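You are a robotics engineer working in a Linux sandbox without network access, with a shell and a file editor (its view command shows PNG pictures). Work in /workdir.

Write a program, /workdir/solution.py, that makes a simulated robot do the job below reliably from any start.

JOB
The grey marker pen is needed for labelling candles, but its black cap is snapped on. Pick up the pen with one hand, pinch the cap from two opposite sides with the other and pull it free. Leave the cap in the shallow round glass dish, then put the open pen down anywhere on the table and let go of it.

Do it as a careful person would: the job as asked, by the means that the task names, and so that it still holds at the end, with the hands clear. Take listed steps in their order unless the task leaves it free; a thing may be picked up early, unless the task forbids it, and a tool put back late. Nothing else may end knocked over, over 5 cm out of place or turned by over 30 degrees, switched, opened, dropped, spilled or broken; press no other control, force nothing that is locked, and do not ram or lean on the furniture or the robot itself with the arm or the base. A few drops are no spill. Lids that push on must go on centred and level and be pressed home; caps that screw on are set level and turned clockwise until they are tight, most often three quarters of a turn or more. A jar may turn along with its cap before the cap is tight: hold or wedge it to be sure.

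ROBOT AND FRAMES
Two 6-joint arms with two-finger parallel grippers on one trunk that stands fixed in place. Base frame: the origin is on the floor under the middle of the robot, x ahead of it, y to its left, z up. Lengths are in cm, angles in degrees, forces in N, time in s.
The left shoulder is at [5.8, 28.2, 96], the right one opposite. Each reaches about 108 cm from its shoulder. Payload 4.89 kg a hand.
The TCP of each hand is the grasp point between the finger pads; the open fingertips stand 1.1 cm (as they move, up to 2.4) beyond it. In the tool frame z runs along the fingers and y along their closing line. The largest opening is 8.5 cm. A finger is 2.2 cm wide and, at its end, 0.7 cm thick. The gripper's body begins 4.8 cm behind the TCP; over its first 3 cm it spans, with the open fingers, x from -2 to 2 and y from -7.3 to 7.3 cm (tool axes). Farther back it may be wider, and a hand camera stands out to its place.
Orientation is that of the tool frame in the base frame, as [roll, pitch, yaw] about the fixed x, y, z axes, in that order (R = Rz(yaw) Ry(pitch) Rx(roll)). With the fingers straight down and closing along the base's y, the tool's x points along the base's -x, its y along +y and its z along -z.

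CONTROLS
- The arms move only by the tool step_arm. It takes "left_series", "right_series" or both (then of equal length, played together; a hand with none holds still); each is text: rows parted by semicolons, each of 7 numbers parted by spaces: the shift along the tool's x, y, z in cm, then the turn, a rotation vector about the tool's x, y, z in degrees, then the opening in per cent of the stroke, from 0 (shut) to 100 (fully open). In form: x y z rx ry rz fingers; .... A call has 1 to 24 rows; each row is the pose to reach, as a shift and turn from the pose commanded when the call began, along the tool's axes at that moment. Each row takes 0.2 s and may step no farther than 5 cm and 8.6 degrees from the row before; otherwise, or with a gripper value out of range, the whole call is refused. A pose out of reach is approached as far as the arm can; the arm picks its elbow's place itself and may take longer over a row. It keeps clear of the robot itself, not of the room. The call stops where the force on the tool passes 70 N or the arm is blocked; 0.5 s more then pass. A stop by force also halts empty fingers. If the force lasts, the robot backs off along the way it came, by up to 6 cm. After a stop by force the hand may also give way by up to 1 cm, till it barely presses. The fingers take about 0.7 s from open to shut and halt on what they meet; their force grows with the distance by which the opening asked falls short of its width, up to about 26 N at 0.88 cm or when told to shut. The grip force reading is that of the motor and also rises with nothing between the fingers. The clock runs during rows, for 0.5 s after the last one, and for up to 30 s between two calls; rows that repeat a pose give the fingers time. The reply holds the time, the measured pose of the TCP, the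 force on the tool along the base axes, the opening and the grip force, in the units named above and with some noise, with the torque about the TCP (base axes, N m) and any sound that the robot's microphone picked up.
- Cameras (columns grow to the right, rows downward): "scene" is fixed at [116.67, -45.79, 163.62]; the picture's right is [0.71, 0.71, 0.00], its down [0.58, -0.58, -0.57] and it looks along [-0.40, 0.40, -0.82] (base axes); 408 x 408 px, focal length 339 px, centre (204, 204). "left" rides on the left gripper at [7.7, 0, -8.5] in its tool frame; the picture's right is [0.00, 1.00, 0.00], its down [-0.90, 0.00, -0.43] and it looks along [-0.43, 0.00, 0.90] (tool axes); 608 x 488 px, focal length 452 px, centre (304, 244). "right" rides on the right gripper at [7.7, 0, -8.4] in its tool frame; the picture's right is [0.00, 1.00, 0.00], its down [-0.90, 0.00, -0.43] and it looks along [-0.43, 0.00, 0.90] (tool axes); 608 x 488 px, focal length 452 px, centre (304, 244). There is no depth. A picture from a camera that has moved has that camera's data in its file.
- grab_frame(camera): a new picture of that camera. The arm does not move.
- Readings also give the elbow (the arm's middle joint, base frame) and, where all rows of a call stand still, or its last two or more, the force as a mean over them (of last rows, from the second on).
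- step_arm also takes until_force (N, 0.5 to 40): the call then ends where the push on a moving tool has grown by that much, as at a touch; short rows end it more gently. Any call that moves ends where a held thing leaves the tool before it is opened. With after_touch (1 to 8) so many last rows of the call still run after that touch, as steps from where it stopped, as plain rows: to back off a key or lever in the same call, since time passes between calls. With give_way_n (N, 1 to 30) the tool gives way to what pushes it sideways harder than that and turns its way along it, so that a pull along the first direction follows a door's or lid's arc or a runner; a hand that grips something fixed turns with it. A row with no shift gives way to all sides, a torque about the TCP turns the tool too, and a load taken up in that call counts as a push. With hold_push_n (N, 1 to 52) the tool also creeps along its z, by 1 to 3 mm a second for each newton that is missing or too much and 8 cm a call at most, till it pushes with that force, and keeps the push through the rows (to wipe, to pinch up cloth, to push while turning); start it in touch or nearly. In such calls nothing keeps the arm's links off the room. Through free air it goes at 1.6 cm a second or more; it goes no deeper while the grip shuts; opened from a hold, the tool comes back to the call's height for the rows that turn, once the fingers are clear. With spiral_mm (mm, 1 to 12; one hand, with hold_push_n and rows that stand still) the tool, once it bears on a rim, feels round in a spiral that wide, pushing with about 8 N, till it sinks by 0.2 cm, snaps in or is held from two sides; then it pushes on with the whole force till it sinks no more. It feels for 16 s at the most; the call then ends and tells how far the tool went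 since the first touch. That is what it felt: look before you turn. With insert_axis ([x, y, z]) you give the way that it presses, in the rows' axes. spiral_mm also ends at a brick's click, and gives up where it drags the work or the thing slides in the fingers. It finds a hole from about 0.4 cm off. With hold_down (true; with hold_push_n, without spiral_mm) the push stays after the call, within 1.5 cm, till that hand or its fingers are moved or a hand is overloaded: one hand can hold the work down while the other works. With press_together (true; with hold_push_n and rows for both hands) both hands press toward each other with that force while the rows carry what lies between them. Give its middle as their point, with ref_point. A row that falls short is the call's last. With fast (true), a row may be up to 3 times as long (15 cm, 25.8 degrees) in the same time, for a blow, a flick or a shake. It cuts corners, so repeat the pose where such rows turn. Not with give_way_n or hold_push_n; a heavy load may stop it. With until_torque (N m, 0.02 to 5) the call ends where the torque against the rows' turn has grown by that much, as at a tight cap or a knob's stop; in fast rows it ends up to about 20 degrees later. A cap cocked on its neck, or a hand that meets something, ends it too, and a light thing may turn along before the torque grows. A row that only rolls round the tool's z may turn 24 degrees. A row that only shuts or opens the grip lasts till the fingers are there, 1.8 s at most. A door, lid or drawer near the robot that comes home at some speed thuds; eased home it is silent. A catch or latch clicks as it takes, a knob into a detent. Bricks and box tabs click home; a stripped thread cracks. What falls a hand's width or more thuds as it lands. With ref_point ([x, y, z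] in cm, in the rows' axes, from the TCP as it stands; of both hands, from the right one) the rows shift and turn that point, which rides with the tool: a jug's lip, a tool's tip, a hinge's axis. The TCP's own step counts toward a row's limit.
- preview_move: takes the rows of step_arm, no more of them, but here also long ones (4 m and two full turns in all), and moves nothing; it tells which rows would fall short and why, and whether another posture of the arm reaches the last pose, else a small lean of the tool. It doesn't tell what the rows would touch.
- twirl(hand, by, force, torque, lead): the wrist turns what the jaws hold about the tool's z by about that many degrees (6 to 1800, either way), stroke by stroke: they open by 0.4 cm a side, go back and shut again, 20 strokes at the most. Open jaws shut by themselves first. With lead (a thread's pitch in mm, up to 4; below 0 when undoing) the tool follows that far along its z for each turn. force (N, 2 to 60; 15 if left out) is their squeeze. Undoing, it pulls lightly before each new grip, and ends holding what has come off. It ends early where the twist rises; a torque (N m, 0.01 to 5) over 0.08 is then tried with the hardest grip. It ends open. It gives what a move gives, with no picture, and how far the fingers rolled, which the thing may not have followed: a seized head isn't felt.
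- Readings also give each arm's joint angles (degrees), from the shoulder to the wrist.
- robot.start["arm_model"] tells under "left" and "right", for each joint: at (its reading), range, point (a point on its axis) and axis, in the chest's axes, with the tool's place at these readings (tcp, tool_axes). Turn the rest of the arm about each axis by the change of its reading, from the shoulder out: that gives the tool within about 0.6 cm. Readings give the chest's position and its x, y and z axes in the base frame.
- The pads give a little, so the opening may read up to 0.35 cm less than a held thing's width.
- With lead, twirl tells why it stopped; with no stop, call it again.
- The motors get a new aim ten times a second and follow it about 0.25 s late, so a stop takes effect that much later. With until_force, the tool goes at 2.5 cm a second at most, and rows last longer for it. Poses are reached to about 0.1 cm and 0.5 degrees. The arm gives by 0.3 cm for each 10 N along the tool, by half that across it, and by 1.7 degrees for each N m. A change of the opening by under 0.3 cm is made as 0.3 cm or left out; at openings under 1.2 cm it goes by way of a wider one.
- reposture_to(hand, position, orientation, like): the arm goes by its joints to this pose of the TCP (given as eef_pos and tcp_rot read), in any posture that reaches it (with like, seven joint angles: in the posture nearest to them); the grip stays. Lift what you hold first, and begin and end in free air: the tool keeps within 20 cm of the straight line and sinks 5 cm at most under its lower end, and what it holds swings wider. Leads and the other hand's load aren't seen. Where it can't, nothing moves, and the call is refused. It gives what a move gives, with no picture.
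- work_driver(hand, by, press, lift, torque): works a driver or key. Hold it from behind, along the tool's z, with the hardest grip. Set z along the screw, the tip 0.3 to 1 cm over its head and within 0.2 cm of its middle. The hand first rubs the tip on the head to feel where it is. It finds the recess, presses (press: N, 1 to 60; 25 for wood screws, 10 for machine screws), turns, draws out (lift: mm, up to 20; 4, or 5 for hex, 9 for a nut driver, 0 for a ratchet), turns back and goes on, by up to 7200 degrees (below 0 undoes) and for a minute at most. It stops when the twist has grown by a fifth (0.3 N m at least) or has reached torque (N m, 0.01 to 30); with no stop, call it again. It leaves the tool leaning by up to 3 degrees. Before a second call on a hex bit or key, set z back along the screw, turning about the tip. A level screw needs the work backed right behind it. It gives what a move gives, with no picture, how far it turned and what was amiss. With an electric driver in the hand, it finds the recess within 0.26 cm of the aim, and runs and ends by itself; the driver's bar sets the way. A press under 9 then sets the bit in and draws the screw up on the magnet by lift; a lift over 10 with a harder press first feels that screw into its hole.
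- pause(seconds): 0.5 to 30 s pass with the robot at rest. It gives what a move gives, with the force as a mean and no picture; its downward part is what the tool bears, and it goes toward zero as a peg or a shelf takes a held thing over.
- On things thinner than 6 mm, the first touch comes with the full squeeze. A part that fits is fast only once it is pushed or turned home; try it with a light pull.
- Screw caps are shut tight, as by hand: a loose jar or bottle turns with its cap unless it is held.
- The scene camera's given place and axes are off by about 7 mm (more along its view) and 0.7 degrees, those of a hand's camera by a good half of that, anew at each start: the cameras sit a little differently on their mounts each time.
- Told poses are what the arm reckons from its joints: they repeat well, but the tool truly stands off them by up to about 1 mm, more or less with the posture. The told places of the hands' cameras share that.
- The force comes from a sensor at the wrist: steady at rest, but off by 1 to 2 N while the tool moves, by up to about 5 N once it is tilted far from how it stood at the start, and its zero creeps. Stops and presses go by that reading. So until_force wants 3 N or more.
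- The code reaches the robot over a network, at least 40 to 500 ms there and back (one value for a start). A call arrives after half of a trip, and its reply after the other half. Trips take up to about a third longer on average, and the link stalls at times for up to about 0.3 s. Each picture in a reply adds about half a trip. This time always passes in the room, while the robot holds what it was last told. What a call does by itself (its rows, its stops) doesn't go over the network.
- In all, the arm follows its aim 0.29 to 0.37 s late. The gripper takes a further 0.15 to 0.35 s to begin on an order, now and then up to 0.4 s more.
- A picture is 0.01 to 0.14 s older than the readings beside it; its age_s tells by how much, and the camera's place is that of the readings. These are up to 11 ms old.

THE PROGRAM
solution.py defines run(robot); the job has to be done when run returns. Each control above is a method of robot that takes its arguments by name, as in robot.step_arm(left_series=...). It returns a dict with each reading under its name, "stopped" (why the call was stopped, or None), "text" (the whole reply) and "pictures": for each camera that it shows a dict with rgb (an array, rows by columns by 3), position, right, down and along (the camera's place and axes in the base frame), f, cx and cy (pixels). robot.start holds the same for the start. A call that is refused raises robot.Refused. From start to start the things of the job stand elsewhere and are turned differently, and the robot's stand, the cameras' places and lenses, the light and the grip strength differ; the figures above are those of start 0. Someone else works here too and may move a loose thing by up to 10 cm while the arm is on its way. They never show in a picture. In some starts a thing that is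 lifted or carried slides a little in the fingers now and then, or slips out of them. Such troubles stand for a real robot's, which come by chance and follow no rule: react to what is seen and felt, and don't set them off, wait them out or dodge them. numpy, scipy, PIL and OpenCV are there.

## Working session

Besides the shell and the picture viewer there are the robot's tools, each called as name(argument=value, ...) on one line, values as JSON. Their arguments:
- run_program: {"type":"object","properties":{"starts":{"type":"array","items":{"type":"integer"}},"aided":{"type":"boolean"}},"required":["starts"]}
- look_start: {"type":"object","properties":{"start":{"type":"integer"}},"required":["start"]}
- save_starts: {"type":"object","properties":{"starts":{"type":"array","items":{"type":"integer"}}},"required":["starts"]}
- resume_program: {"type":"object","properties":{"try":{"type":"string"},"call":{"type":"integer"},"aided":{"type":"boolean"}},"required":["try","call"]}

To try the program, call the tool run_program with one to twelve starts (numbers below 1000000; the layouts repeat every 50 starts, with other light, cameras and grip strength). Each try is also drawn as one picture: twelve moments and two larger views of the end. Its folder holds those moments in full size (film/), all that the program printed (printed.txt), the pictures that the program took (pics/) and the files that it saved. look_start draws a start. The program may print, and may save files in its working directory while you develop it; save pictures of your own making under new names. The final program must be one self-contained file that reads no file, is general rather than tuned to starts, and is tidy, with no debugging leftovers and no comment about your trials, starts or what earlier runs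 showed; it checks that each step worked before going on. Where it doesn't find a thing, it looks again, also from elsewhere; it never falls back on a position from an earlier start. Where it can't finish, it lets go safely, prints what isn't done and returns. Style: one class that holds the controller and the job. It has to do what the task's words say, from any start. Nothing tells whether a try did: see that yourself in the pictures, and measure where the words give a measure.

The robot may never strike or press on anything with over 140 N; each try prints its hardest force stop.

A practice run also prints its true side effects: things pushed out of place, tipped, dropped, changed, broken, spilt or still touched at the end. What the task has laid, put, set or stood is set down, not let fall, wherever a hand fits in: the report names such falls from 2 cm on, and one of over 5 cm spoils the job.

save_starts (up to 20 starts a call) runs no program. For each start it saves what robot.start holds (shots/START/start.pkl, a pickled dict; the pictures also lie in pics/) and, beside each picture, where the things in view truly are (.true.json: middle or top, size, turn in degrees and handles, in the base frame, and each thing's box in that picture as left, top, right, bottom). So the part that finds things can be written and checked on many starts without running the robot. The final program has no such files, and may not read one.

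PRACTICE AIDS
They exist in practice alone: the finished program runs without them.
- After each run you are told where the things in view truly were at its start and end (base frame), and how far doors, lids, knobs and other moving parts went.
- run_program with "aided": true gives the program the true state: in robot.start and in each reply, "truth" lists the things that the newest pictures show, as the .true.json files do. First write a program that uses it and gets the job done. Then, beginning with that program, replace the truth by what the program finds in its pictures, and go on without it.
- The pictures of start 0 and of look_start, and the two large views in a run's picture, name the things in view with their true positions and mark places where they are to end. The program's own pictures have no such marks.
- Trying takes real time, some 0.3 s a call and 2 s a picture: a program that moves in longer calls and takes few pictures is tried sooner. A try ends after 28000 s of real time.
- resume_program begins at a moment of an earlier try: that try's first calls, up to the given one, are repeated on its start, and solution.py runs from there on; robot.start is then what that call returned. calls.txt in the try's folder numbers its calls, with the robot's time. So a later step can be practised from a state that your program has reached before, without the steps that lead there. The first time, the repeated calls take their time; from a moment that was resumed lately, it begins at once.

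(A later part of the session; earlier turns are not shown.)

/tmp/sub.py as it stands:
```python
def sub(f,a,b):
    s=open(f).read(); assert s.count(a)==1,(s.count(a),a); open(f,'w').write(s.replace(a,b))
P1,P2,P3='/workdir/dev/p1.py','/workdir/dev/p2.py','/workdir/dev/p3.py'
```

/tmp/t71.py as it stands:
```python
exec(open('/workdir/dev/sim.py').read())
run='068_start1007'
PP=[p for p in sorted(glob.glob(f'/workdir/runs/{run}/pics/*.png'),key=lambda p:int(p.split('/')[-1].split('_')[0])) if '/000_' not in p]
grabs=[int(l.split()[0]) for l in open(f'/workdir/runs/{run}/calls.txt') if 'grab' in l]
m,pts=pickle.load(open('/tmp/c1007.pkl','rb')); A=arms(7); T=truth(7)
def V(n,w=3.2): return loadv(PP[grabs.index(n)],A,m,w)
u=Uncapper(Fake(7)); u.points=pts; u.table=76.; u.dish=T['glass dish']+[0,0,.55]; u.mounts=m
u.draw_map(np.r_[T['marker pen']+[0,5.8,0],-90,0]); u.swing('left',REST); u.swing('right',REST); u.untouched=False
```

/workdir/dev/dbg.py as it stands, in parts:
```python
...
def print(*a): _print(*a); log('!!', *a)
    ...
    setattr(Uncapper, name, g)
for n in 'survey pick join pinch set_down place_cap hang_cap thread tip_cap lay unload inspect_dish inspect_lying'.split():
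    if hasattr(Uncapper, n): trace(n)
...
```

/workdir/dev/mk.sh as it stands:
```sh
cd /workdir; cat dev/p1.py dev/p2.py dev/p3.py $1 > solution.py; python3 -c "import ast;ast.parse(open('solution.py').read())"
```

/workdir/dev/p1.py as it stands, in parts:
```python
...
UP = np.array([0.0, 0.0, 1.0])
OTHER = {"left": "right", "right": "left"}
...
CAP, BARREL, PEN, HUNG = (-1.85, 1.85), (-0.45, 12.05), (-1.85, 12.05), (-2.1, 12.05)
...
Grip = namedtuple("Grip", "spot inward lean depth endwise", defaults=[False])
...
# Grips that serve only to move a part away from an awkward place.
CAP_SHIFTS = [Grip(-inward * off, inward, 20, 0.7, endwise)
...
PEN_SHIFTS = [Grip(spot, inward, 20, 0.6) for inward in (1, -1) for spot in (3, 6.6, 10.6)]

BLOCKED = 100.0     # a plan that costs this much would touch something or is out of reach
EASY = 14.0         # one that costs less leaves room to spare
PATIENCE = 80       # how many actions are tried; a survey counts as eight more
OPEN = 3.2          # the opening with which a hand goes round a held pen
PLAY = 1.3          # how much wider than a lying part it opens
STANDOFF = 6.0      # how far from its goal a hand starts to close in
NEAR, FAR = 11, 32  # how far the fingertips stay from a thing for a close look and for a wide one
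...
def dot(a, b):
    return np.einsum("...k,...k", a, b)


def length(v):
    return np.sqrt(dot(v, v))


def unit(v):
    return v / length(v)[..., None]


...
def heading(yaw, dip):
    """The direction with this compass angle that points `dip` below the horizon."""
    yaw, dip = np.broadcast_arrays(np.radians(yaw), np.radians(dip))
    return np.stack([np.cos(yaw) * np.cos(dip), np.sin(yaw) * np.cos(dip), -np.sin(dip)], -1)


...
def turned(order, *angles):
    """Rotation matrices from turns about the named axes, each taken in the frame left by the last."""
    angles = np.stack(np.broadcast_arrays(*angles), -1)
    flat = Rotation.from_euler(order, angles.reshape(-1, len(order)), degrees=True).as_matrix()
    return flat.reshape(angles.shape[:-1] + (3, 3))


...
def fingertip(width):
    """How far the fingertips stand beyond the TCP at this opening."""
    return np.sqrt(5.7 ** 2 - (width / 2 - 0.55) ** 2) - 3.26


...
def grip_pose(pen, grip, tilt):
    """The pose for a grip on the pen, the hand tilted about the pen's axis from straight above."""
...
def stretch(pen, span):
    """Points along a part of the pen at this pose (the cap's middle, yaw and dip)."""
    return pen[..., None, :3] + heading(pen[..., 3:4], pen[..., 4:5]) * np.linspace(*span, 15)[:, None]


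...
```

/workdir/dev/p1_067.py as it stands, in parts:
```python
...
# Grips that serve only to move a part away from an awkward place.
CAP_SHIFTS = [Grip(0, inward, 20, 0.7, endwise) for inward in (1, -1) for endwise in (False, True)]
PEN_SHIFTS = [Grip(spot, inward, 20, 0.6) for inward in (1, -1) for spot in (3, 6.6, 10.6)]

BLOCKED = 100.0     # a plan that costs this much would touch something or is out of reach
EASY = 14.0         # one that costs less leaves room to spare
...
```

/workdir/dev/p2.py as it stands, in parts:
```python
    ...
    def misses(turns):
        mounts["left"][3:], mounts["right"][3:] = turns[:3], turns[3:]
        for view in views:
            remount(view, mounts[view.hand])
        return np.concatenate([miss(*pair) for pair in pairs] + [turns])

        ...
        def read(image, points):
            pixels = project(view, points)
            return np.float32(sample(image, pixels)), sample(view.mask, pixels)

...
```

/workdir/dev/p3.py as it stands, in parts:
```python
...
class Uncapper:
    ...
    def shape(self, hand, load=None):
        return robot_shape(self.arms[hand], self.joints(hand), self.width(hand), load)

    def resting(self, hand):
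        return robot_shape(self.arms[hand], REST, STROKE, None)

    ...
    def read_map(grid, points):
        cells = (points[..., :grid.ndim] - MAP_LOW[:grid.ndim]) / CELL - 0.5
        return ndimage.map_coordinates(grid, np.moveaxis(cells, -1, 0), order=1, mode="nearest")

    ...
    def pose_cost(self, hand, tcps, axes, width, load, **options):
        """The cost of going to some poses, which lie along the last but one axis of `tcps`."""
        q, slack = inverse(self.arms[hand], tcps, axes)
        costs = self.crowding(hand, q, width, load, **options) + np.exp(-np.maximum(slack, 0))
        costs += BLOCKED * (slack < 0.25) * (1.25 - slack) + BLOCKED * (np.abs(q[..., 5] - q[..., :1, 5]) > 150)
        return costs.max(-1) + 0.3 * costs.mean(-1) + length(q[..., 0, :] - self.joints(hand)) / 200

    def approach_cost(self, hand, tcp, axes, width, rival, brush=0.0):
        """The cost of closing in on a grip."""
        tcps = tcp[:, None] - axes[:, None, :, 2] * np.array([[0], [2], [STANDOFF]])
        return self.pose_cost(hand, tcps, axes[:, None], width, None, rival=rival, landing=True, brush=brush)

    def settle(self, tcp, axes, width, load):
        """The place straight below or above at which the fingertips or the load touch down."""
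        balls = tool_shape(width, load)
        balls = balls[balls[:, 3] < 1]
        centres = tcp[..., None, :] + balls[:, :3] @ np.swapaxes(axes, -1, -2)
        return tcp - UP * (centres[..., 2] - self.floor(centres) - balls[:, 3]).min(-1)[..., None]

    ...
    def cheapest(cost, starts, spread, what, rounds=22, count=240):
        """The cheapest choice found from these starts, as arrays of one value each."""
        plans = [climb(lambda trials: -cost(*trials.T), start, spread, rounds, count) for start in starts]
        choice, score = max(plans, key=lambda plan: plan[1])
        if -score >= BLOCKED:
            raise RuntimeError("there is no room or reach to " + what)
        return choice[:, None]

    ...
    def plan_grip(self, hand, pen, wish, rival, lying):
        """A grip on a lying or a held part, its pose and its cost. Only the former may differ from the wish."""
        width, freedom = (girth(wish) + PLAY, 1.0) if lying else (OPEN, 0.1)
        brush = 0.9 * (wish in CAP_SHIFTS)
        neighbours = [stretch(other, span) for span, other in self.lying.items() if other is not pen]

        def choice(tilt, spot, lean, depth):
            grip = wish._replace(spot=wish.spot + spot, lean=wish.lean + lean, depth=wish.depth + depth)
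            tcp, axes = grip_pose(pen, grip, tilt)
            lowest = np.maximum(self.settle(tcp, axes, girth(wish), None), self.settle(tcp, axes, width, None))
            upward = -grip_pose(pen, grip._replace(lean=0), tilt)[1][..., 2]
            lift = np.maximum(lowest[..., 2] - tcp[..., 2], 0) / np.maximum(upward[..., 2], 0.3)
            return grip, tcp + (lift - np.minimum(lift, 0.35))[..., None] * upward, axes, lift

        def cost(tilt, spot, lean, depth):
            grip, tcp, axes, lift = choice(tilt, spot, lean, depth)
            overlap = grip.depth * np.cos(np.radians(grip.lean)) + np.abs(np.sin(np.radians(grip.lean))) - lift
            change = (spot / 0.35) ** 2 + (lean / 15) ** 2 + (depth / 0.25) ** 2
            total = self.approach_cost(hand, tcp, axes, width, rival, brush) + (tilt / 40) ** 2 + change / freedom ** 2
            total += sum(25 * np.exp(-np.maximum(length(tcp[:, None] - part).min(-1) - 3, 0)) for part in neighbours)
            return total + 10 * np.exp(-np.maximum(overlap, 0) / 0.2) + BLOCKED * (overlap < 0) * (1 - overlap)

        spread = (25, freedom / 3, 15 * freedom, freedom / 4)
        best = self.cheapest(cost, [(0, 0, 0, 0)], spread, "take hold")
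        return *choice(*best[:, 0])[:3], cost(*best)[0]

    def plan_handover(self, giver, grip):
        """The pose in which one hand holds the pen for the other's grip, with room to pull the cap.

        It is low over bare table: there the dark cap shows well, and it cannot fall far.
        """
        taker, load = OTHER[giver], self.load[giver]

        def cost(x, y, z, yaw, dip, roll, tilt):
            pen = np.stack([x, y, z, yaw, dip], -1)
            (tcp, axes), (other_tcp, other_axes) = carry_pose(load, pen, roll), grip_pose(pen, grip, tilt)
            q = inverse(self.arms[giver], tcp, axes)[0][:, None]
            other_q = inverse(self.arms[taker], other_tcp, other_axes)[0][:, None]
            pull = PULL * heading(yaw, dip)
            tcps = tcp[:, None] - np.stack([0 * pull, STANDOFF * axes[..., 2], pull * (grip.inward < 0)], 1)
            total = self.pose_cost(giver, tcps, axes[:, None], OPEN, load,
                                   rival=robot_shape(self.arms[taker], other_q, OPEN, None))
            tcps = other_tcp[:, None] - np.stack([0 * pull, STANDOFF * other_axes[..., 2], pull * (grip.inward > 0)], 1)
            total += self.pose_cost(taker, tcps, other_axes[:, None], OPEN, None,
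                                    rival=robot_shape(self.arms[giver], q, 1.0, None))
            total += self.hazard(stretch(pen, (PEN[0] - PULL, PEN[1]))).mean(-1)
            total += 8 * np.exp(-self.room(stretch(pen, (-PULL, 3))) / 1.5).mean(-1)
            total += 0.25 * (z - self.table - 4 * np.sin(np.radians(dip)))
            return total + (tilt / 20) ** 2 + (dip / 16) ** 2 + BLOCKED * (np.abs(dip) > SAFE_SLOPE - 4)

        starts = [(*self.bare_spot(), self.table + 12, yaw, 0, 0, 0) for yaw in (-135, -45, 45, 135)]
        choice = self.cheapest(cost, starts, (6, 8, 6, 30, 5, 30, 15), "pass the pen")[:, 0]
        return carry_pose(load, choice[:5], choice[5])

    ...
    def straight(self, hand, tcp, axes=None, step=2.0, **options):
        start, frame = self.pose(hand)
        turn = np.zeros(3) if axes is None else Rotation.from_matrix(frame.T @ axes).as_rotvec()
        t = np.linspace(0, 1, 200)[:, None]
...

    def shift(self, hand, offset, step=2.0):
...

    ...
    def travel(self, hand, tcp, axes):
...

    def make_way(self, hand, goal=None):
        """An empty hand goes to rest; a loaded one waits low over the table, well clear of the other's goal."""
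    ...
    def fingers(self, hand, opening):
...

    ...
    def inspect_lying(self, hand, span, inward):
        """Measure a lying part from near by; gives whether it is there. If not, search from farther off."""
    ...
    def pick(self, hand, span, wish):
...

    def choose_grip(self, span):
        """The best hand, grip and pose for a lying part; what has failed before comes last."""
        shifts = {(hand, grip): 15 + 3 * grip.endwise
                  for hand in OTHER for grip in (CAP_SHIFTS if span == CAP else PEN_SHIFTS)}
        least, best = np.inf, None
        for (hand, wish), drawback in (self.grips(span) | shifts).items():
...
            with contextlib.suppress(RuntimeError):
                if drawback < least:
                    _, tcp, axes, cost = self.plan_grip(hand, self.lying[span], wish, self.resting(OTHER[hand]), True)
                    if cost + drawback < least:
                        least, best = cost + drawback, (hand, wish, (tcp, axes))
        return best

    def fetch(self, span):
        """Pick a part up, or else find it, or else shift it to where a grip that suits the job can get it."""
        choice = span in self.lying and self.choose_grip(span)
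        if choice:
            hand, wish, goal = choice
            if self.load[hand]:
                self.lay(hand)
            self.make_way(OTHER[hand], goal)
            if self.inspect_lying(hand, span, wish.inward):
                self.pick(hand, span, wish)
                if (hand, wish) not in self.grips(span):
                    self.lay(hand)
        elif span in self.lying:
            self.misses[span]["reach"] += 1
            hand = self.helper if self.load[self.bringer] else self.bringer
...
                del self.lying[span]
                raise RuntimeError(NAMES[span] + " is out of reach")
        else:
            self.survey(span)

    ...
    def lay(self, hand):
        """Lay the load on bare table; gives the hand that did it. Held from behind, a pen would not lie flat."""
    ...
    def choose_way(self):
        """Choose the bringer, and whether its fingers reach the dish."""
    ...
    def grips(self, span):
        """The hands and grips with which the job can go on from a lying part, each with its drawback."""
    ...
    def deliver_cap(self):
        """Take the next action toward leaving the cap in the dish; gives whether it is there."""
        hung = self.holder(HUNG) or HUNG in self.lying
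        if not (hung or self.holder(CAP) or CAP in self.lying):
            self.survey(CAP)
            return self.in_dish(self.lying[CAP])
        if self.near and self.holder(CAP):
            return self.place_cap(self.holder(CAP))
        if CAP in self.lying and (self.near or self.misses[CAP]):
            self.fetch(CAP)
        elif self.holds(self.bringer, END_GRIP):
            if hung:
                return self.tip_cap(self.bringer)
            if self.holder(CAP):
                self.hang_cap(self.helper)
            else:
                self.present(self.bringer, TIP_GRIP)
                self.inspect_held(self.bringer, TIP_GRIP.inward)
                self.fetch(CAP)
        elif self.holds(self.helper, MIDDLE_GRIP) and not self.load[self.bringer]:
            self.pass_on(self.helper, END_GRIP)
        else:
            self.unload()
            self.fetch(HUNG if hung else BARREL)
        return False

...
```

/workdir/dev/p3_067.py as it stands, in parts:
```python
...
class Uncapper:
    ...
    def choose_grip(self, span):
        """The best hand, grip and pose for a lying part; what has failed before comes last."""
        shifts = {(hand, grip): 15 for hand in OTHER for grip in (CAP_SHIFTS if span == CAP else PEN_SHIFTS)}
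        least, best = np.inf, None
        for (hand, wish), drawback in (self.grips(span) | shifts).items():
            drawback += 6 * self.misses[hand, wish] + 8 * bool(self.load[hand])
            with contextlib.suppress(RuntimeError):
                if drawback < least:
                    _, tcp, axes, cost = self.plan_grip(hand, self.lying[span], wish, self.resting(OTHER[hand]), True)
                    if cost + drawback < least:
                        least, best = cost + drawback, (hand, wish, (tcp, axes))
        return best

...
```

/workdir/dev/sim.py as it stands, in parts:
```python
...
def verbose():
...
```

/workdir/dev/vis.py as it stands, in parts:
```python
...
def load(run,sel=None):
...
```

```bash
cd /workdir; python3 - <<'E'
exec(open('/tmp/sub.py').read())
sub(P1,'''CAP_SHIFTS = [Grip(-inward * off, inward, 20, 0.7, endwise)
              for inward in (1, -1) for off, endwise in ((0.8, False), (0, True))]
PEN_SHIFTS = [Grip(spot, inward, 20, 0.6) for inward in (1, -1) for spot in (3, 6.6, 10.6)]
''','''CAP_SHIFTS = [Grip(0, inward, 20, 0.7, endwise) for inward in (1, -1) for endwise in (False, True)]
PEN_SHIFTS = [Grip(spot, inward, 20, 0.6) for inward in (1, -1) for spot in (3, 6.6, 10.6)]
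PUSH = Grip(0, 1, 0, 0)                 # stands for sliding the cap along with shut fingers
''')
sub(P3,'''            overlap = grip.depth * np.cos(np.radians(grip.lean)) + np.abs(np.sin(np.radians(grip.lean))) - lift
''','''            overlap = grip.depth * np.cos(np.radians(grip.lean)) + np.abs(np.sin(np.radians(grip.lean))) - lift
            overlap -= wish.endwise * CAP[1] * np.abs(np.sin(np.radians(tilt)))
''')
sub(P3,'''    def plan_handover(self, giver, grip):''','''    def plan_push(self, hand, rival):
        """The way that slides the lying cap lengthwise into the open, the pose behind it, and the cost."""
        cap, (picker, grip) = self.lying[CAP], next(iter(self.grips(CAP)))
        axis, tips = heading(cap[3], 0), np.array([*itertools.product((-0.7, 0.7), (-0.35, 0.35), [fingertip(0) - 0.4])])

        def pose(yaw, tilt, lean, aside, way):
            axes = turned("ZXY", yaw, 180 + tilt, lean)
            behind = cap[:3] + np.outer(aside, np.cross(UP, axis)) - np.outer(np.sign(way), axis) * (CAP[1] + 2)
            return self.settle(behind - fingertip(0) * axes[..., 2], axes, 0, None), axes

        def cost(yaw, tilt, lean, aside, way):
            tcp, axes = pose(yaw, tilt, lean, aside, way)
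            offside = length(np.cross(tcp[:, None] + tips @ np.swapaxes(axes, 1, 2) - cap[:3], axis)).min(-1)
            sweep = np.linspace(tcp, tcp + np.outer(way, axis), 5, axis=1)
            tcps = np.concatenate([sweep, sweep[:, ::4] - STANDOFF * axes[:, None, :, 2]], 1)
            total = self.pose_cost(hand, tcps, axes[:, None], 0, None, rival=rival, landing=True, brush=BRUSH)
            after = cap + np.outer(way - np.sign(way), np.r_[axis, 0, 0])
            room = self.read_map(self.bare, stretch(after, CAP)).min(-1)
            total += np.log1p(self.approach_cost(picker, *grip_pose(after, grip, 0), OPEN, self.resting(OTHER[picker])))
            total += (offside / 0.25) ** 2 + 10 * np.exp(-room / 2) + np.abs(way) / 5
            return total + BLOCKED * ((offside > 0.65) | (room < 0.5))

        starts = [(cap[3] + turn, 0, 0, 0, way) for turn in (0, 180) for way in (-6, 6)]
        best = self.cheapest(cost, starts, (30, 30, 20, 0.4, 1.5), "push the cap", 14)
        tcp, axes = pose(*best)
        return best[4] * axis, tcp[0], axes[0], cost(*best)[0]

    def plan_handover(self, giver, grip):''')
sub(P3,'brush = 0.9 * (wish in CAP_SHIFTS)','brush = BRUSH * (wish in CAP_SHIFTS)')
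sub(P1,'''STANDOFF = 6.0 ''','''BRUSH = 0.9         # how much too wide the map may draw the foot of a thing
STANDOFF = 6.0 ''')
a=open(P3).read(); i=a.index('    def choose_grip(self, span):'); j=a.index('        elif span in self.lying:\n            self.misses[span]["reach"]')
new='''    def push_cap(self, hand):
        """Slide the cap out of a tight place with the shut fingertips, and see where it has got to."""
        self.misses[CAP][hand, PUSH] += 1
        way, tcp, axes, _ = self.plan_push(hand, self.shape(OTHER[hand], self.load[OTHER[hand]]))
        self.fingers(hand, 0)
        self.travel(hand, tcp - STANDOFF * axes[:, 2], axes)
        self.straight(hand, tcp - 2 * axes[:, 2], axes)
        self.straight(hand, tcp + 0.5 * axes[:, 2], axes, 0.3, until_force=4)
        self.shift(hand, 0.15 * UP)
        start = self.pose(hand)[0]
        self.straight(hand, start + way, None, 0.5, until_force=5)
        self.lying[CAP][:3] += self.pose(hand)[0] - start - unit(way)
        self.shift(hand, -STANDOFF * axes[:, 2])
        self.inspect_lying(hand, CAP, int(np.sign(dot(heading(*self.lying[CAP][3:]), axes[:, 0]))))

    def choose_grip(self, span, hands=tuple(OTHER)):
        """The best hand, grip and pose for a lying part; what has failed before comes last."""
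        drawbacks = {PUSH: 8} | dict.fromkeys(CAP_SHIFTS, 15) if span == CAP else dict.fromkeys(PEN_SHIFTS, 15)
        shifts = {(hand, grip): drawback for hand in OTHER for grip, drawback in drawbacks.items()}
        least, best = np.inf, None
        for (hand, wish), drawback in (self.grips(span) | shifts).items():
            drawback += 6 * self.misses[span][hand, wish] + 8 * bool(self.load[hand])
            with contextlib.suppress(RuntimeError):
                if hand in hands and drawback < least:
                    rival = self.resting(OTHER[hand])
                    _, tcp, axes, cost = (self.plan_push(hand, rival) if wish == PUSH else
                                          self.plan_grip(hand, self.lying[span], wish, rival, True))
                    if cost + drawback < least:
                        least, best = cost + drawback, (hand, wish, (tcp, axes))
        return best

    def handy(self, span):
        """Whether a lying part is best taken with a grip that suits the job."""
        choice = self.choose_grip(span)
        return bool(choice) and choice[:2] in self.grips(span)

    def fetch(self, span):
        """Pick a part up, or else find it, or else shift it to where a grip that suits the job can get it."""
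        choice = span in self.lying and self.choose_grip(span)
        if choice:
            hand, wish, goal = choice
            if self.load[hand]:
                self.lay(hand)
            self.make_way(OTHER[hand], goal)
            if not self.inspect_lying(hand, span, wish.inward):
                return
            if span == CAP:     # the close look may have shown its mouth to face the other way
                wish = (self.choose_grip(span, [hand]) or choice)[1]
            if wish == PUSH:
                self.push_cap(hand)
                return
            self.pick(hand, span, wish)
            if (hand, wish) not in self.grips(span):
                self.lay(hand)
'''
open(P3,'w').write(a[:i]+new+a[j:])
sub(P3,'if CAP in self.lying and (self.near or self.misses[CAP]):','if CAP in self.lying and (self.near or not self.handy(CAP)):')
E
cat > /tmp/t77.py <<'E'
exec(open('/tmp/t71.py').read())
u.choose_way(); verbose()
for cap in ([95.42,8.32,76.55,-23.08,0.],[98.05,8.36,76.55,-8.5,0],[100,7,76.55,-31,0],[92.6,3,76.55,90,0],[91.3,3,76.55,0,0],[88,18,76.55,100,0]):
  cap=np.array(cap,float); u.lying={CAP:cap}; print(cap); t=time.time()
  c=u.choose_grip(CAP); print('=>',c and c[:2],round(time.time()-t,1))
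E
time python3 /tmp/t77.py
```

```text
[ 95.42   8.32  76.55 -23.08   0.  ]
   take hold [ 8.55 -1.89 48.59 -0.72] cost 58.60 0.2s
   take hold [ 7.3  -1.48  5.73 -0.67] cost 35.55 0.2s
   push the cap [145.26  31.8  -40.16   0.38 -13.07] cost 19.78 1.2s
   take hold [-16.55  -0.52   9.87  -0.13] cost 13.59 0.2s
   take hold [ -8.72  -0.77 -44.36  -0.15] cost 31.32 0.2s
   take hold [ 17.23  -0.58 -46.31  -0.13] cost 22.91 0.2s
   take hold [ 9.06 -0.74  5.62 -0.13] cost 22.10 0.2s
   push the cap [-27.46  13.45  41.2   -0.44   0.  ] cost 118.84 1.2s
   take hold [ 7.73 -1.31 34.24 -0.54] cost 32.78 0.2s
   take hold [-22.75  -3.14 -11.16   0.12] cost 314.47 0.2s
   take hold [-17.18  -1.53 -63.05  -0.53] cost 53.33 0.2s
   take hold [ 22.88  -3.12 -28.79   0.11] cost 317.37 0.2s
=> ('left', Grip(spot=0, inward=1, lean=0, depth=0, endwise=False)) 4.0
[98.05  8.36 76.55 -8.5   0.  ]
   take hold [-18.54  -3.44  54.6   -2.  ] cost 189.00 0.2s
   take hold [-17.25  -2.99   6.34  -1.51] cost 130.61 0.2s
   push the cap [187.74  31.99 -11.55   0.5  -12.61] cost 17.95 1.2s
   take hold [-32.76  -0.37  12.4   -0.1 ] cost 153.43 0.2s
   take hold [ -8.53  -0.59 -44.95  -0.08] cost 26.71 0.2s
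   take hold [ 30.14  -0.06 -29.64  -0.  ] cost 151.36 0.2s
   take hold [ 8.47 -0.54 11.11 -0.07] cost 16.77 0.2s
   push the cap [ -2.66 -13.99  48.45   0.55   0.03] cost 121.60 1.2s
   take hold [-8.52 -2.97 35.52 -2.1 ] cost 162.47 0.2s
   take hold [-36.39  -2.47 -21.19  -0.05] cost 413.70 0.2s
   take hold [  7.03  -1.76 -68.43  -1.43] cost 97.22 0.2s
   take hold [ 36.4   -2.46 -18.81  -0.05] cost 413.22 0.2s
=> ('left', Grip(spot=0, inward=1, lean=0, depth=0, endwise=False)) 4.1
[100.     7.    76.55 -31.     0.  ]
   take hold [15.64 -6.14 -2.02 -0.79] cost 1608.65 0.2s
   take hold [17.02 -3.8  -3.86 -2.08] cost 374.28 0.1s
   push the cap [168.58  31.58 -19.8    0.56   3.31] cost 26.37 1.2s
   take hold [-29.89  -1.01  18.64  -0.32] cost 156.22 0.2s
   take hold [-16.45  -2.25 -32.22  -0.22] cost 234.73 0.2s
   take hold [ 30.    -1.04 -57.39  -0.32] cost 168.73 0.2s
   take hold [18.88 -1.46 -5.9  -0.14] cost 217.08 0.2s
   push the cap [  4.24 -13.17  50.53   0.9    0.04] cost 133.51 1.2s
   take hold [23.3  -4.45 31.66 -1.47] cost 222.21 0.2s
   take hold [-42.93  -3.75  -5.13   0.4 ] cost 543.58 0.2s
   take hold [-19.03  -4.54 -67.01  -1.62] cost 248.03 0.2s
   take hold [ 43.2   -3.69 -34.91   0.41] cost 548.72 0.2s
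=> ('left', Grip(spot=0, inward=1, lean=0, depth=0, endwise=False)) 4.1
[92.6   3.   76.55 90.    0.  ]
   take hold [-47.11  -0.68 -25.05   0.15] cost 231.74 0.2s
   take hold [-48.46  -0.58 -21.5   -0.14] cost 241.18 0.2s
   push the cap [163.33 -35.48 -31.02   0.66  15.29] cost 29.32 1.3s
   take hold [-39.61  -0.36   1.72  -0.07] cost 184.12 0.2s
   take hold [ -0.92  -0.16 -46.27  -0.2 ] cost 17.74 0.2s
   take hold [35.31  1.4  21.06 -0.47] cost 183.12 0.2s
   take hold [-0.   -0.08 17.35 -0.1 ] cost 6.98 0.2s
   push the cap [ 62.6  -43.94  12.89  -0.21   0.  ] cost 122.06 1.2s
   take hold [-39.59  -0.38   1.27  -0.07] cost 184.33 0.2s
   take hold [ -0.9   -0.16 -46.4   -0.2 ] cost 18.01 0.2s
   take hold [39.39  1.09  6.89 -0.22] cost 190.47 0.2s
   take hold [ 0.   -0.08 17.98 -0.1 ] cost 7.18 0.2s
=> ('left', Grip(spot=0, inward=-1, lean=20, depth=0.7, endwise=True)) 4.1
[91.3   3.   76.55  0.    0.  ]
   take hold [-4.02 -0.77 18.62 -0.12] cost 17.17 0.2s
   take hold [-0.   -0.47 -1.84 -0.22] cost 9.48 0.2s
   push the cap [191.35  12.32 -19.52   0.46   0.  ] cost 117.74 1.2s
   push the cap [172.58 -11.83 -21.99  -0.43   0.  ] cost 117.82 1.2s
=> ('right', Grip(spot=-0.25, inward=1, lean=50, depth=0.2, endwise=False)) 2.8
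[ 88.    18.    76.55 100.     0.  ]
   take hold [-15.39  -0.03  19.38  -0.  ] cost 6.78 0.2s
   take hold [-12.28  -0.   -21.3   -0.03] cost 6.66 0.2s
=> ('right', Grip(spot=-0.45, inward=1, lean=0, depth=0.9, endwise=False)) 0.3
real	0m25.046s
user	0m24.965s
sys	0m0.184s
```

```bash
cd /workdir; python3 - <<'E'
exec(open('/tmp/sub.py').read())
sub(P3,'''            total += np.log1p(self.approach_cost(picker, *grip_pose(after, grip, 0), OPEN, self.resting(OTHER[picker])))
            total += (offside / 0.25) ** 2 + 10 * np.exp(-room / 2) + np.abs(way) / 5
''','''            again = self.approach_cost(picker, *grip_pose(after, grip, 0), OPEN, self.resting(OTHER[picker]))
            total += (offside / 0.25) ** 2 + 5 * np.exp(-room / 2) + ((np.abs(way) - 8) / 2) ** 2 + np.log1p(again)
''')
sub(P3,'''        axis, tips = heading(cap[3], 0), np.array([*itertools.product((-0.7, 0.7), (-0.35, 0.35), [fingertip(0) - 0.4])])
''','''        axis = heading(cap[3], 0)
        tips = np.array([(x, y, fingertip(0) - 0.4) for x in (-0.7, 0.7) for y in (-0.35, 0.35)])
''')
sub(P3,'for way in (-6, 6)]','for way in (-8, 8)]')
sub(P3,'{PUSH: 8}','{PUSH: 5}')
E
sed -i 's/^verbose()//' /tmp/t77.py; python3 /tmp/t77.py | grep -v "take hold"
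sed -i "s/inspect_dish inspect_lying'/inspect_dish inspect_lying push_cap'/" dev/dbg.py
printf "RESUME[:]=['068_start1007',160]\nSTOP[0]='hang_cap'\n" > dev/x3.py
sed -i 's/^PATIENCE = 80 /PATIENCE = 16 /' dev/p1.py; sh dev/mk.sh "dev/dbg.py dev/x3.py"; sed -i 's/^PATIENCE = 16 /PATIENCE = 80 /' dev/p1.py; grep -n "^PATIENCE" solution.py dev/p1.py
```

```text
[ 95.42   8.32  76.55 -23.08   0.  ]
   push the cap [147.55  33.58 -39.19   0.44  -9.44] cost 18.55 1.1s
   push the cap [-23.94  10.67  49.75   0.33   2.6 ] cost 124.41 1.1s
=> ('left', Grip(spot=0, inward=1, lean=0, depth=0, endwise=False)) 3.7
[98.05  8.36 76.55 -8.5   0.  ]
   push the cap [173.13  36.33 -28.94   0.38  -9.51] cost 16.92 1.1s
   push the cap [196.75  26.66 -39.62   0.76   1.12] cost 131.06 1.1s
=> ('left', Grip(spot=0, inward=1, lean=0, depth=0, endwise=False)) 3.7
[100.     7.    76.55 -31.     0.  ]
   push the cap [-111.27   33.66   21.24    1.01   -8.25] cost 24.68 1.2s
   push the cap [ 14.7  -26.92  50.97   1.02   0.03] cost 142.89 1.1s
=> ('left', Grip(spot=0, inward=1, lean=0, depth=0, endwise=False)) 3.8
[92.6   3.   76.55 90.    0.  ]
   push the cap [307.26  23.2   34.43   0.26  11.23] cost 32.34 1.2s
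   push the cap [243.42  47.84  -6.74   0.87   9.75] cost 131.94 1.2s
=> ('left', Grip(spot=0, inward=-1, lean=20, depth=0.7, endwise=True)) 4.0
[91.3   3.   76.55  0.    0.  ]
   push the cap [ 3.59 11.52 48.02 -0.37  3.37] cost 121.07 1.1s
   push the cap [-13.55  16.36  43.41  -0.6    3.19] cost 121.04 1.1s
=> ('right', Grip(spot=-0.25, inward=1, lean=50, depth=0.2, endwise=False)) 2.6
[ 88.    18.    76.55 100.     0.  ]
   push the cap [171.19   9.88  -6.42   0.75   7.96] cost 8.22 1.1s
   push the cap [237.47  14.46 -29.92  -0.29   7.87] cost 8.75 1.2s
=> ('right', Grip(spot=-0.45, inward=1, lean=0, depth=0.9, endwise=False)) 2.6
solution.py:62:PATIENCE = 16       # how many actions are tried; a survey counts as eight more
dev/p1.py:62:PATIENCE = 80       # how many actions are tried; a survey counts as eight more
```

```bash
cd /workdir; python3 - <<'E'
exec(open('/tmp/sub.py').read())
sub(P3,'''        drawbacks = {PUSH: 5} | dict.fromkeys(CAP_SHIFTS, 15) if span == CAP else dict.fromkeys(PEN_SHIFTS, 15)
        shifts = {(hand, grip): drawback for hand in OTHER for grip, drawback in drawbacks.items()}
''','''        shifts = {(hand, grip): 15 for hand in OTHER for grip in (CAP_SHIFTS if span == CAP else PEN_SHIFTS)}
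        if span == CAP and self.read_map(self.distances, stretch(self.lying[CAP], CAP)).min() < 1.5:
            shifts = {(hand, PUSH): 5 for hand in OTHER} | shifts
''')
E
python3 /tmp/t77.py | grep "=>"
sed -i 's/^PATIENCE = 80 /PATIENCE = 16 /' dev/p1.py; sh dev/mk.sh "dev/dbg.py dev/x3.py"; sed -i 's/^PATIENCE = 16 /PATIENCE = 80 /' dev/p1.py
```

```text
=> ('left', Grip(spot=0, inward=1, lean=0, depth=0, endwise=False)) 3.7
=> ('left', Grip(spot=0, inward=1, lean=0, depth=0, endwise=False)) 3.7
=> ('left', Grip(spot=0, inward=1, lean=0, depth=0, endwise=False)) 3.7
=> ('left', Grip(spot=0, inward=-1, lean=20, depth=0.7, endwise=True)) 3.7
=> ('right', Grip(spot=-0.25, inward=1, lean=50, depth=0.2, endwise=False)) 2.6
=> ('right', Grip(spot=-0.45, inward=1, lean=0, depth=0.9, endwise=False)) 0.3
```

resume_program(try="068_start1007", call=160, aided=true)

```text
start 1007: the program ran to its end; ended at 734 s after 157 calls; force stops 0; side effects: none; picture: runs/070_start1007/film.png
truly, at the start (base frame, cm): marker pen middle [97.0, 2.2, 85.0], turned 0.0 degrees; glass dish middle [110.0, -0.9, 76.7], turned -128.0 degrees; round scale tare key middle [81.4, -27.7, 77.8], slid to -0.0 (shut 0.0, open 0.1)
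truly, at the end (base frame, cm): marker pen middle [81.6, 2.1, 76.5], turned 179.0 degrees; glass dish middle [115.8, 1.4, 76.7], turned -118.0 degrees; shallow plastic cup middle [81.8, -57.1, 77.1], turned -90.0 degrees; round scale power key middle [81.2, -36.2, 77.8], slid to -0.0 (shut 0.0, open 0.1); small steel jug middle [91.1, -54.2, 81.1], turned 67.0 degrees
truly, parts that move: round scale tare key slides from 0 (shut) to 1 (open) mm: -0 at the start, -0 to -0 on the way, -0 at the end; thermometer trigger slides from 0 (shut) to 5 (open) mm: -0 at the start, -0 to -0 on the way, -0 at the end; round scale power key slides from 0 (shut) to 1 (open) mm: -0 at the start, -0 to -0 on the way, -0 at the end
Setback: the open pen has slipped from the left hand.
Setback: the open pen has slipped from the left hand.
Not done: the cap is not in the dish; the open pen is not put down.
end calls 317 t 734 cpu 114
```

```bash
cd /workdir; grep -v "plan look\|plan move\|plan make\|plan take" runs/070_start1007/log.txt | cut -c1-170 | head -90
```

```text
  plan push the cap [147.2   33.27 -39.42   0.44  -9.45] cost 18.5
  plan push the cap [-36.55  22.94  45.76   0.11   2.35] cost 124.2
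  plan push the cap [147.42  33.54 -39.42   0.44  -9.43] cost 18.5
  plan push the cap [-21.3    7.65  50.59   0.37   2.62] cost 124.0
[160 t=0] lay left
[160 t=0] join left 6.6
  plan pass the pen [ 86.59   0.23  86.11 131.57 -17.   -22.25  -8.62] cost 15.8
      truth 167 marker pen [82.9  4.6 87.7] 55.0 107
      truth 167 glass dish [110.   -0.9  76.7] -128.0 0
      truth 167 marker cap [95.2  8.5 76.6] -114.0 90
   fit_pen [ 86.76   0.28  85.94 131.79 -17.16] 0.65  | pen al -0.35 ac 0.09 yaw 166 dip -0
   fit_pen [ 86.76   0.29  85.94 131.85 -17.18] 0.65  | pen al -0.35 ac 0.09 yaw 166 dip -0
[170 t=360] pinch right 6.6
  w 1.01 1.03 F [1.3, 1.1, 0.9] [0.4, 0.0, -0.9]
  plan lay the open pen down [81.75 -3.8  90.    0.    0.01] cost 3.7
[179 t=381] set_down right
    >> 181 right stopped in row 7 (right hand): the force on the tool changed by as muc [] [81.73, 2.83, 78.38] F [0.7, 0.5, 0.6] w 2.59 1.01
[187 t=399] inspect_lying left the cap 1
      truth 191 marker pen [81.8  2.3 76.5] 0.0 90
   fit_pen [ 95.39   8.45  76.56 -23.59  -0.01] 0.75  | cap al 0.20 ac 0.05 yaw -180 dip -0
  plan push the cap [-40.58 -26.21  42.78   0.33  -9.4 ] cost 17.6
[193 t=411] push_cap left
  plan push the cap [-40.79 -26.23  43.09   0.33  -9.37] cost 17.6
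    >> 197 left stopped in row 9 (left hand): the force on the tool changed by as much [] [98.27, 8.98, 78.49] F [1.1, 0.8, 1.1] w 0.0 2.57
[200 t=431] inspect_lying left the cap 1
!! moved 203 glass dish [115.8   1.4  76.7] 6.2
      truth 203 glass dish [115.8   1.4  76.7] -118.0 0
      truth 203 marker cap [92.3  8.8 76.6] -111.0 90
   fit_pen [ 86.88  12.07  76.55 -24.03  -0.  ] -0.18  | cap al -6.28 ac 0.78 yaw 177 dip -0
   find_part [ 92.49   8.7   76.55 -21.34   0.  ] 0.90  | cap al 0.22 ac 0.06 yaw 180 dip 0
  plan push the cap [-26.4   11.12  48.16   0.24   4.59] cost 118.4
[210 t=445] unload
[212 t=454] inspect_lying right the open pen 1
   fit_pen [81.85 -3.68 76.5  90.27 -0.  ] 0.67  | pen al -0.18 ac 0.03 yaw -180 dip -0
[217 t=468] pick right the open pen 6.6
   glance [-0.02 -0.14 -0.  ] 0.59
[220 t=473] pinch right 6.599211826081107
  w 3.19 1.01 F [0.6, 0.0, -0.3] [0.2, 0.6, 3.0]
  plan push the cap [159.46  30.62 -37.61   0.48  -8.48] cost 15.4
  plan push the cap [132.58 -26.22 -35.46  -0.08   4.42] cost 118.3
[224 t=481] join right 10.4
  plan pass the pen [ 86.64   0.34  86.37 129.65 -17.   -15.21  -0.47] cost 12.5
      truth 229 marker pen [83.   4.7 88.1] 58.0 107
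   fit_pen [ 86.77   0.43  86.47 130.2  -17.1 ] 0.51  | pen al -0.12 ac 0.17 yaw 162 dip -0
   fit_pen [ 86.72   0.18  86.21 129.07 -18.28] 0.51  | pen al -0.35 ac 0.06 yaw 161 dip -1
[232 t=512] pinch left 10.4
  w 1.03 1.01 F [-2.1, -0.8, 1.2] [1.9, 2.4, -1.1]
  plan push the cap [-28.99  12.01  48.31  -0.48   4.43] cost 118.4
  plan pass the pen [  85.64    1.3    85.94  128.34  -11.06 -187.08   -8.32] cost 11.8
      truth 244 marker pen [82.   5.9 87. ] -132.0 101
   fit_pen [ 85.77   1.27  85.87 128.66 -10.81] 0.76  | pen al -0.27 ac 0.05 yaw -9 dip 0
   fit_pen [ 85.77   1.28  85.87 128.68 -10.78] 0.76  | pen al -0.27 ac 0.05 yaw -9 dip 0
  plan push the cap [135.92 -24.16 -36.12  -0.03   4.4 ] cost 118.4
    >> 247 left stopped in row 10 (left hand): the held thing left the tool; the comma ['heard: thud'] [81.67, 33.2, 84.91] F [0.5, 0.7, 0.8] w 0.0 3.19
!! Setback: the open pen has slipped from the left hand.
  plan push the cap [135.85 -24.1  -36.24  -0.03   4.41] cost 118.4
[247 t=562] unload
[249 t=572] inspect_lying left the open pen 1
      truth 252 marker pen [83.6 28.  76.5] -143.0 90
   fit_pen [ 91.49  18.66  76.56 130.32  -0.  ] 0.40  | pen al -6.42 ac 0.06 yaw 3 dip -0
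   find_part [ 87.3   23.19  76.55 126.53   0.  ] 0.93  | pen al -0.26 ac 0.12 yaw -0 dip 0
  plan push the cap [ 99.87 -38.53 -12.65   0.86   4.63] cost 118.1
[259 t=592] unload
[260 t=604] inspect_lying left the open pen 1
   fit_pen [ 87.31  23.18  76.55 126.59  -0.  ] 0.79  | pen al -0.28 ac 0.12 yaw -0 dip -0
[265 t=617] pick left the open pen 10.6
   glance [ 0.12 -0.19 -0.  ] 0.73
[268 t=620] pinch left 10.59895218947907
    >> 270 left stopped in row 10 (left hand): the force on the tool changed by as muc [] [81.45, 31.04, 78.68] F [0.5, 0.6, -0.6] w 2.4 3.19
  w 1.01 3.19 F [0.2, 0.0, -1.8] [-0.6, 0.8, 0.3]
    >> 273 left stopped in row 8 (left hand): the held thing left the tool; the comman [] [82.01, 30.35, 83.63] F [0.7, 0.5, -2.5] w 0.0 3.19
!! Setback: the open pen has slipped from the left hand.
  plan push the cap [-26.54  11.17  48.08   0.24   4.58] cost 118.4
[273 t=629] unload
[274 t=635] inspect_lying left the open pen 1
      truth 277 marker pen [83.3 28.7 76.5] -143.0 90
   fit_pen [ 87.    23.87  76.55 126.46  -0.  ] 0.80  | pen al -0.28 ac 0.12 yaw -1 dip -0
[279 t=647] pick left the open pen 10.6
   glance [ 0.11 -0.19 -0.  ] 0.73
[282 t=651] pinch left 10.598977052279055
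    >> 284 left stopped in row 9 (left hand): the force on the tool changed by as much [] [81.16, 31.71, 78.68] F [0.6, -0.9, -0.3] w 2.4 3.19
  w 0.96 3.19 F [0.0, -0.7, -1.4] [-0.2, 1.0, 0.3]
[287 t=660] lay left
  plan lay the open pen down [81.55 -3.8  90.01 -0.   -0.58] cost 4.4
[288 t=666] set_down left
    >> 290 left stopped in row 7 (left hand): the force on the tool changed by as much [] [81.43, 5.91, 78.77] F [-0.4, -0.4, -1.0] w 0.96 3.19
  plan push the cap [-28.87  12.    48.24  -0.48   4.43] cost 118.4
[294 t=676] unload
[295 t=683] inspect_lying right the open pen 1
      truth 298 marker pen [81.4  2.2 76.5] -180.0 90
```

```bash
cd /workdir; sh dev/mk.sh; grep -n "^PATIENCE" solution.py; awk 'length>120{print FILENAME": "FNR": "length}' solution.py; cat /tmp/t9.py; (timeout 100 python3 /tmp/t9.py 063_start159 | tail -4) & (timeout 100 python3 /tmp/t9.py 067_start237 | tail -4); wait; sed -n '/def push_cap/,/def present/p' solution.py; sort -n /tmp/mem.log | tail -1
```

```text
62:PATIENCE = 80       # how many actions are tried; a survey counts as eight more
exec(open('dev/sim.py').read()); verbose(); Uncapper.shows_cap_in_dish=lambda s,v:True
pp=Uncapper.plan_path
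def p2(s,hand,goal):
    t0=time.time(); q=pp(s,hand,goal); c,r,w=robot_shape(s.arms[hand],q,max(s.width(hand),s.opening[hand]),s.load[hand]); g=(s.read_map(s.distances,c)-r).min(1)
    t=forward(s.arms[hand],q)[0]; arc=np.r_[0,np.cumsum(length(np.diff(t,axis=0)))]; mid=(arc>6)&(arc<arc[-1]-6)
    if arc[-1]>1 and os.environ.get('PATHS'): print('     path',hand,'load' if s.load[hand] else '','len %.0f zmax %.0f gap ends %.1f %.1f min %.1f mid %.1f  %.1fs'%(arc[-1],t[:,2].max(),g[0],g[-1],g.min(),g[mid].min() if mid.any() else -9,time.time()-t0))
    return q
for run in sys.argv[1:]:
    u=frommap(run); Uncapper.plan_path=p2; print(run,u.dish)
    try:
        u.choose_way(); print(u.near,u.bringer)
        u.work()
    except RuntimeError as e: print('FAIL',e)
    Uncapper.plan_path=pp
   set the cap in the dish [113.36 -23.95  35.14   6.24 -26.93] cost 9.15 1.2s
   look closely [ 2.01 18.79 34.53 12.64  4.91] cost 5.22 0.9s
   lay the open pen down [ 90.73  28.17 267.84  -0.     0.  ] cost 3.24 1.4s
   look closely [-30.7   24.61  33.5   10.95  -3.38] cost 3.43 0.9s
   pass the pen [  93.6    16.18   86.54 -219.23  -16.99  -56.08    0.02] cost 11.44 2.5s
   look closely [ 0.55 26.27 35.26 11.05 -0.37] cost 7.29 1.1s
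   take hold [-0.19  0.   -0.18 -0.  ] cost 0.91 0.2s
   tip the cap into the dish [118.83   0.16 -30.78  -1.96   4.08  32.91  40.87   1.45   1.46] cost 14.66 2.2s
    def push_cap(self, hand):
        """Slide the cap out of a tight place with the shut fingertips, and see where it has got to."""
        self.misses[CAP][hand, PUSH] += 1
        way, tcp, axes, _ = self.plan_push(hand, self.shape(OTHER[hand], self.load[OTHER[hand]]))
        self.fingers(hand, 0)
        self.travel(hand, tcp - STANDOFF * axes[:, 2], axes)
        self.straight(hand, tcp - 2 * axes[:, 2], axes)
        self.straight(hand, tcp + 0.5 * axes[:, 2], axes, 0.3, until_force=4)
        self.shift(hand, 0.15 * UP)
        start = self.pose(hand)[0]
        self.straight(hand, start + way, None, 0.5, until_force=5)
        self.lying[CAP][:3] += self.pose(hand)[0] - start - unit(way)
        self.shift(hand, -STANDOFF * axes[:, 2])
        self.inspect_lying(hand, CAP, int(np.sign(dot(heading(*self.lying[CAP][3:]), axes[:, 0]))))

    def choose_grip(self, span, hands=tuple(OTHER)):
        """The best hand, grip and pose for a lying part; what has failed before comes last."""
        shifts = {(hand, grip): 15 for hand in OTHER for grip in (CAP_SHIFTS if span == CAP else PEN_SHIFTS)}
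        if span == CAP and self.read_map(self.distances, stretch(self.lying[CAP], CAP)).min() < 1.5:
            shifts = {(hand, PUSH): 5 for hand in OTHER} | shifts
        least, best = np.inf, None
        for (hand, wish), drawback in (self.grips(span) | shifts).items():
            drawback += 6 * self.misses[span][hand, wish] + 8 * bool(self.load[hand])
            with contextlib.suppress(RuntimeError):
                if hand in hands and drawback < least:
                    rival = self.resting(OTHER[hand])
                    _, tcp, axes, cost = (self.plan_push(hand, rival) if wish == PUSH else
                                          self.plan_grip(hand, self.lying[span], wish, rival, True))
                    if cost + drawback < least:
                        least, best = cost + drawback, (hand, wish, (tcp, axes))
        return best

    def handy(self, span):
        """Whether a lying part is best taken with a grip that suits the job."""
        choice = self.choose_grip(span)
        return bool(choice) and choice[:2] in self.grips(span)

    def fetch(self, span):
        """Pick a part up, or else find it, or else shift it to where a grip that suits the job can get it."""
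        choice = span in self.lying and self.choose_grip(span)
        if choice:
            hand, wish, goal = choice
            if self.load[hand]:
                self.lay(hand)
            self.make_way(OTHER[hand], goal)
            if not self.inspect_lying(hand, span, wish.inward):
                return
            if span == CAP:     # the close look may have shown its mouth to face the other way
                wish = (self.choose_grip(span, [hand]) or choice)[1]
            if wish == PUSH:
                self.push_cap(hand)
                return
            self.pick(hand, span, wish)
            if (hand, wish) not in self.grips(span):
                self.lay(hand)
        elif span in self.lying:
            self.misses[span]["reach"] += 1
            hand = self.helper if self.load[self.bringer] else self.bringer
            if self.misses[span]["reach"] > 1 or self.inspect_lying(hand, span, 1):
                del self.lying[span]
                raise RuntimeError(NAMES[span] + " is out of reach")
        else:
            self.survey(span)

    def present(self, giver, wish):
2997
Traceback (most recent call last):
  File "/tmp/t9.py", line 12, in <module>
    u.work()
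    ~~~~~~^^
  File "<string>", line 1020, in work
  File "<string>", line 1007, in attempt
  File "<string>", line 959, in deliver_cap
  File "<string>", line 886, in tip_cap
  File "<string>", line 448, in send
  File "<string>", line 13, in step_arm
AssertionError
```

```bash
cd /workdir; cp solution.py dev/final_071.py; python3 -c "
import random; random.seed(); print([random.randrange(2000,999999) for _ in range(18)])"
```

```text
[36625, 533877, 155657, 915011, 238507, 537657, 862981, 49100, 7856, 110444, 480575, 363909, 606363, 245186, 617607, 462638, 235503, 636651]
```

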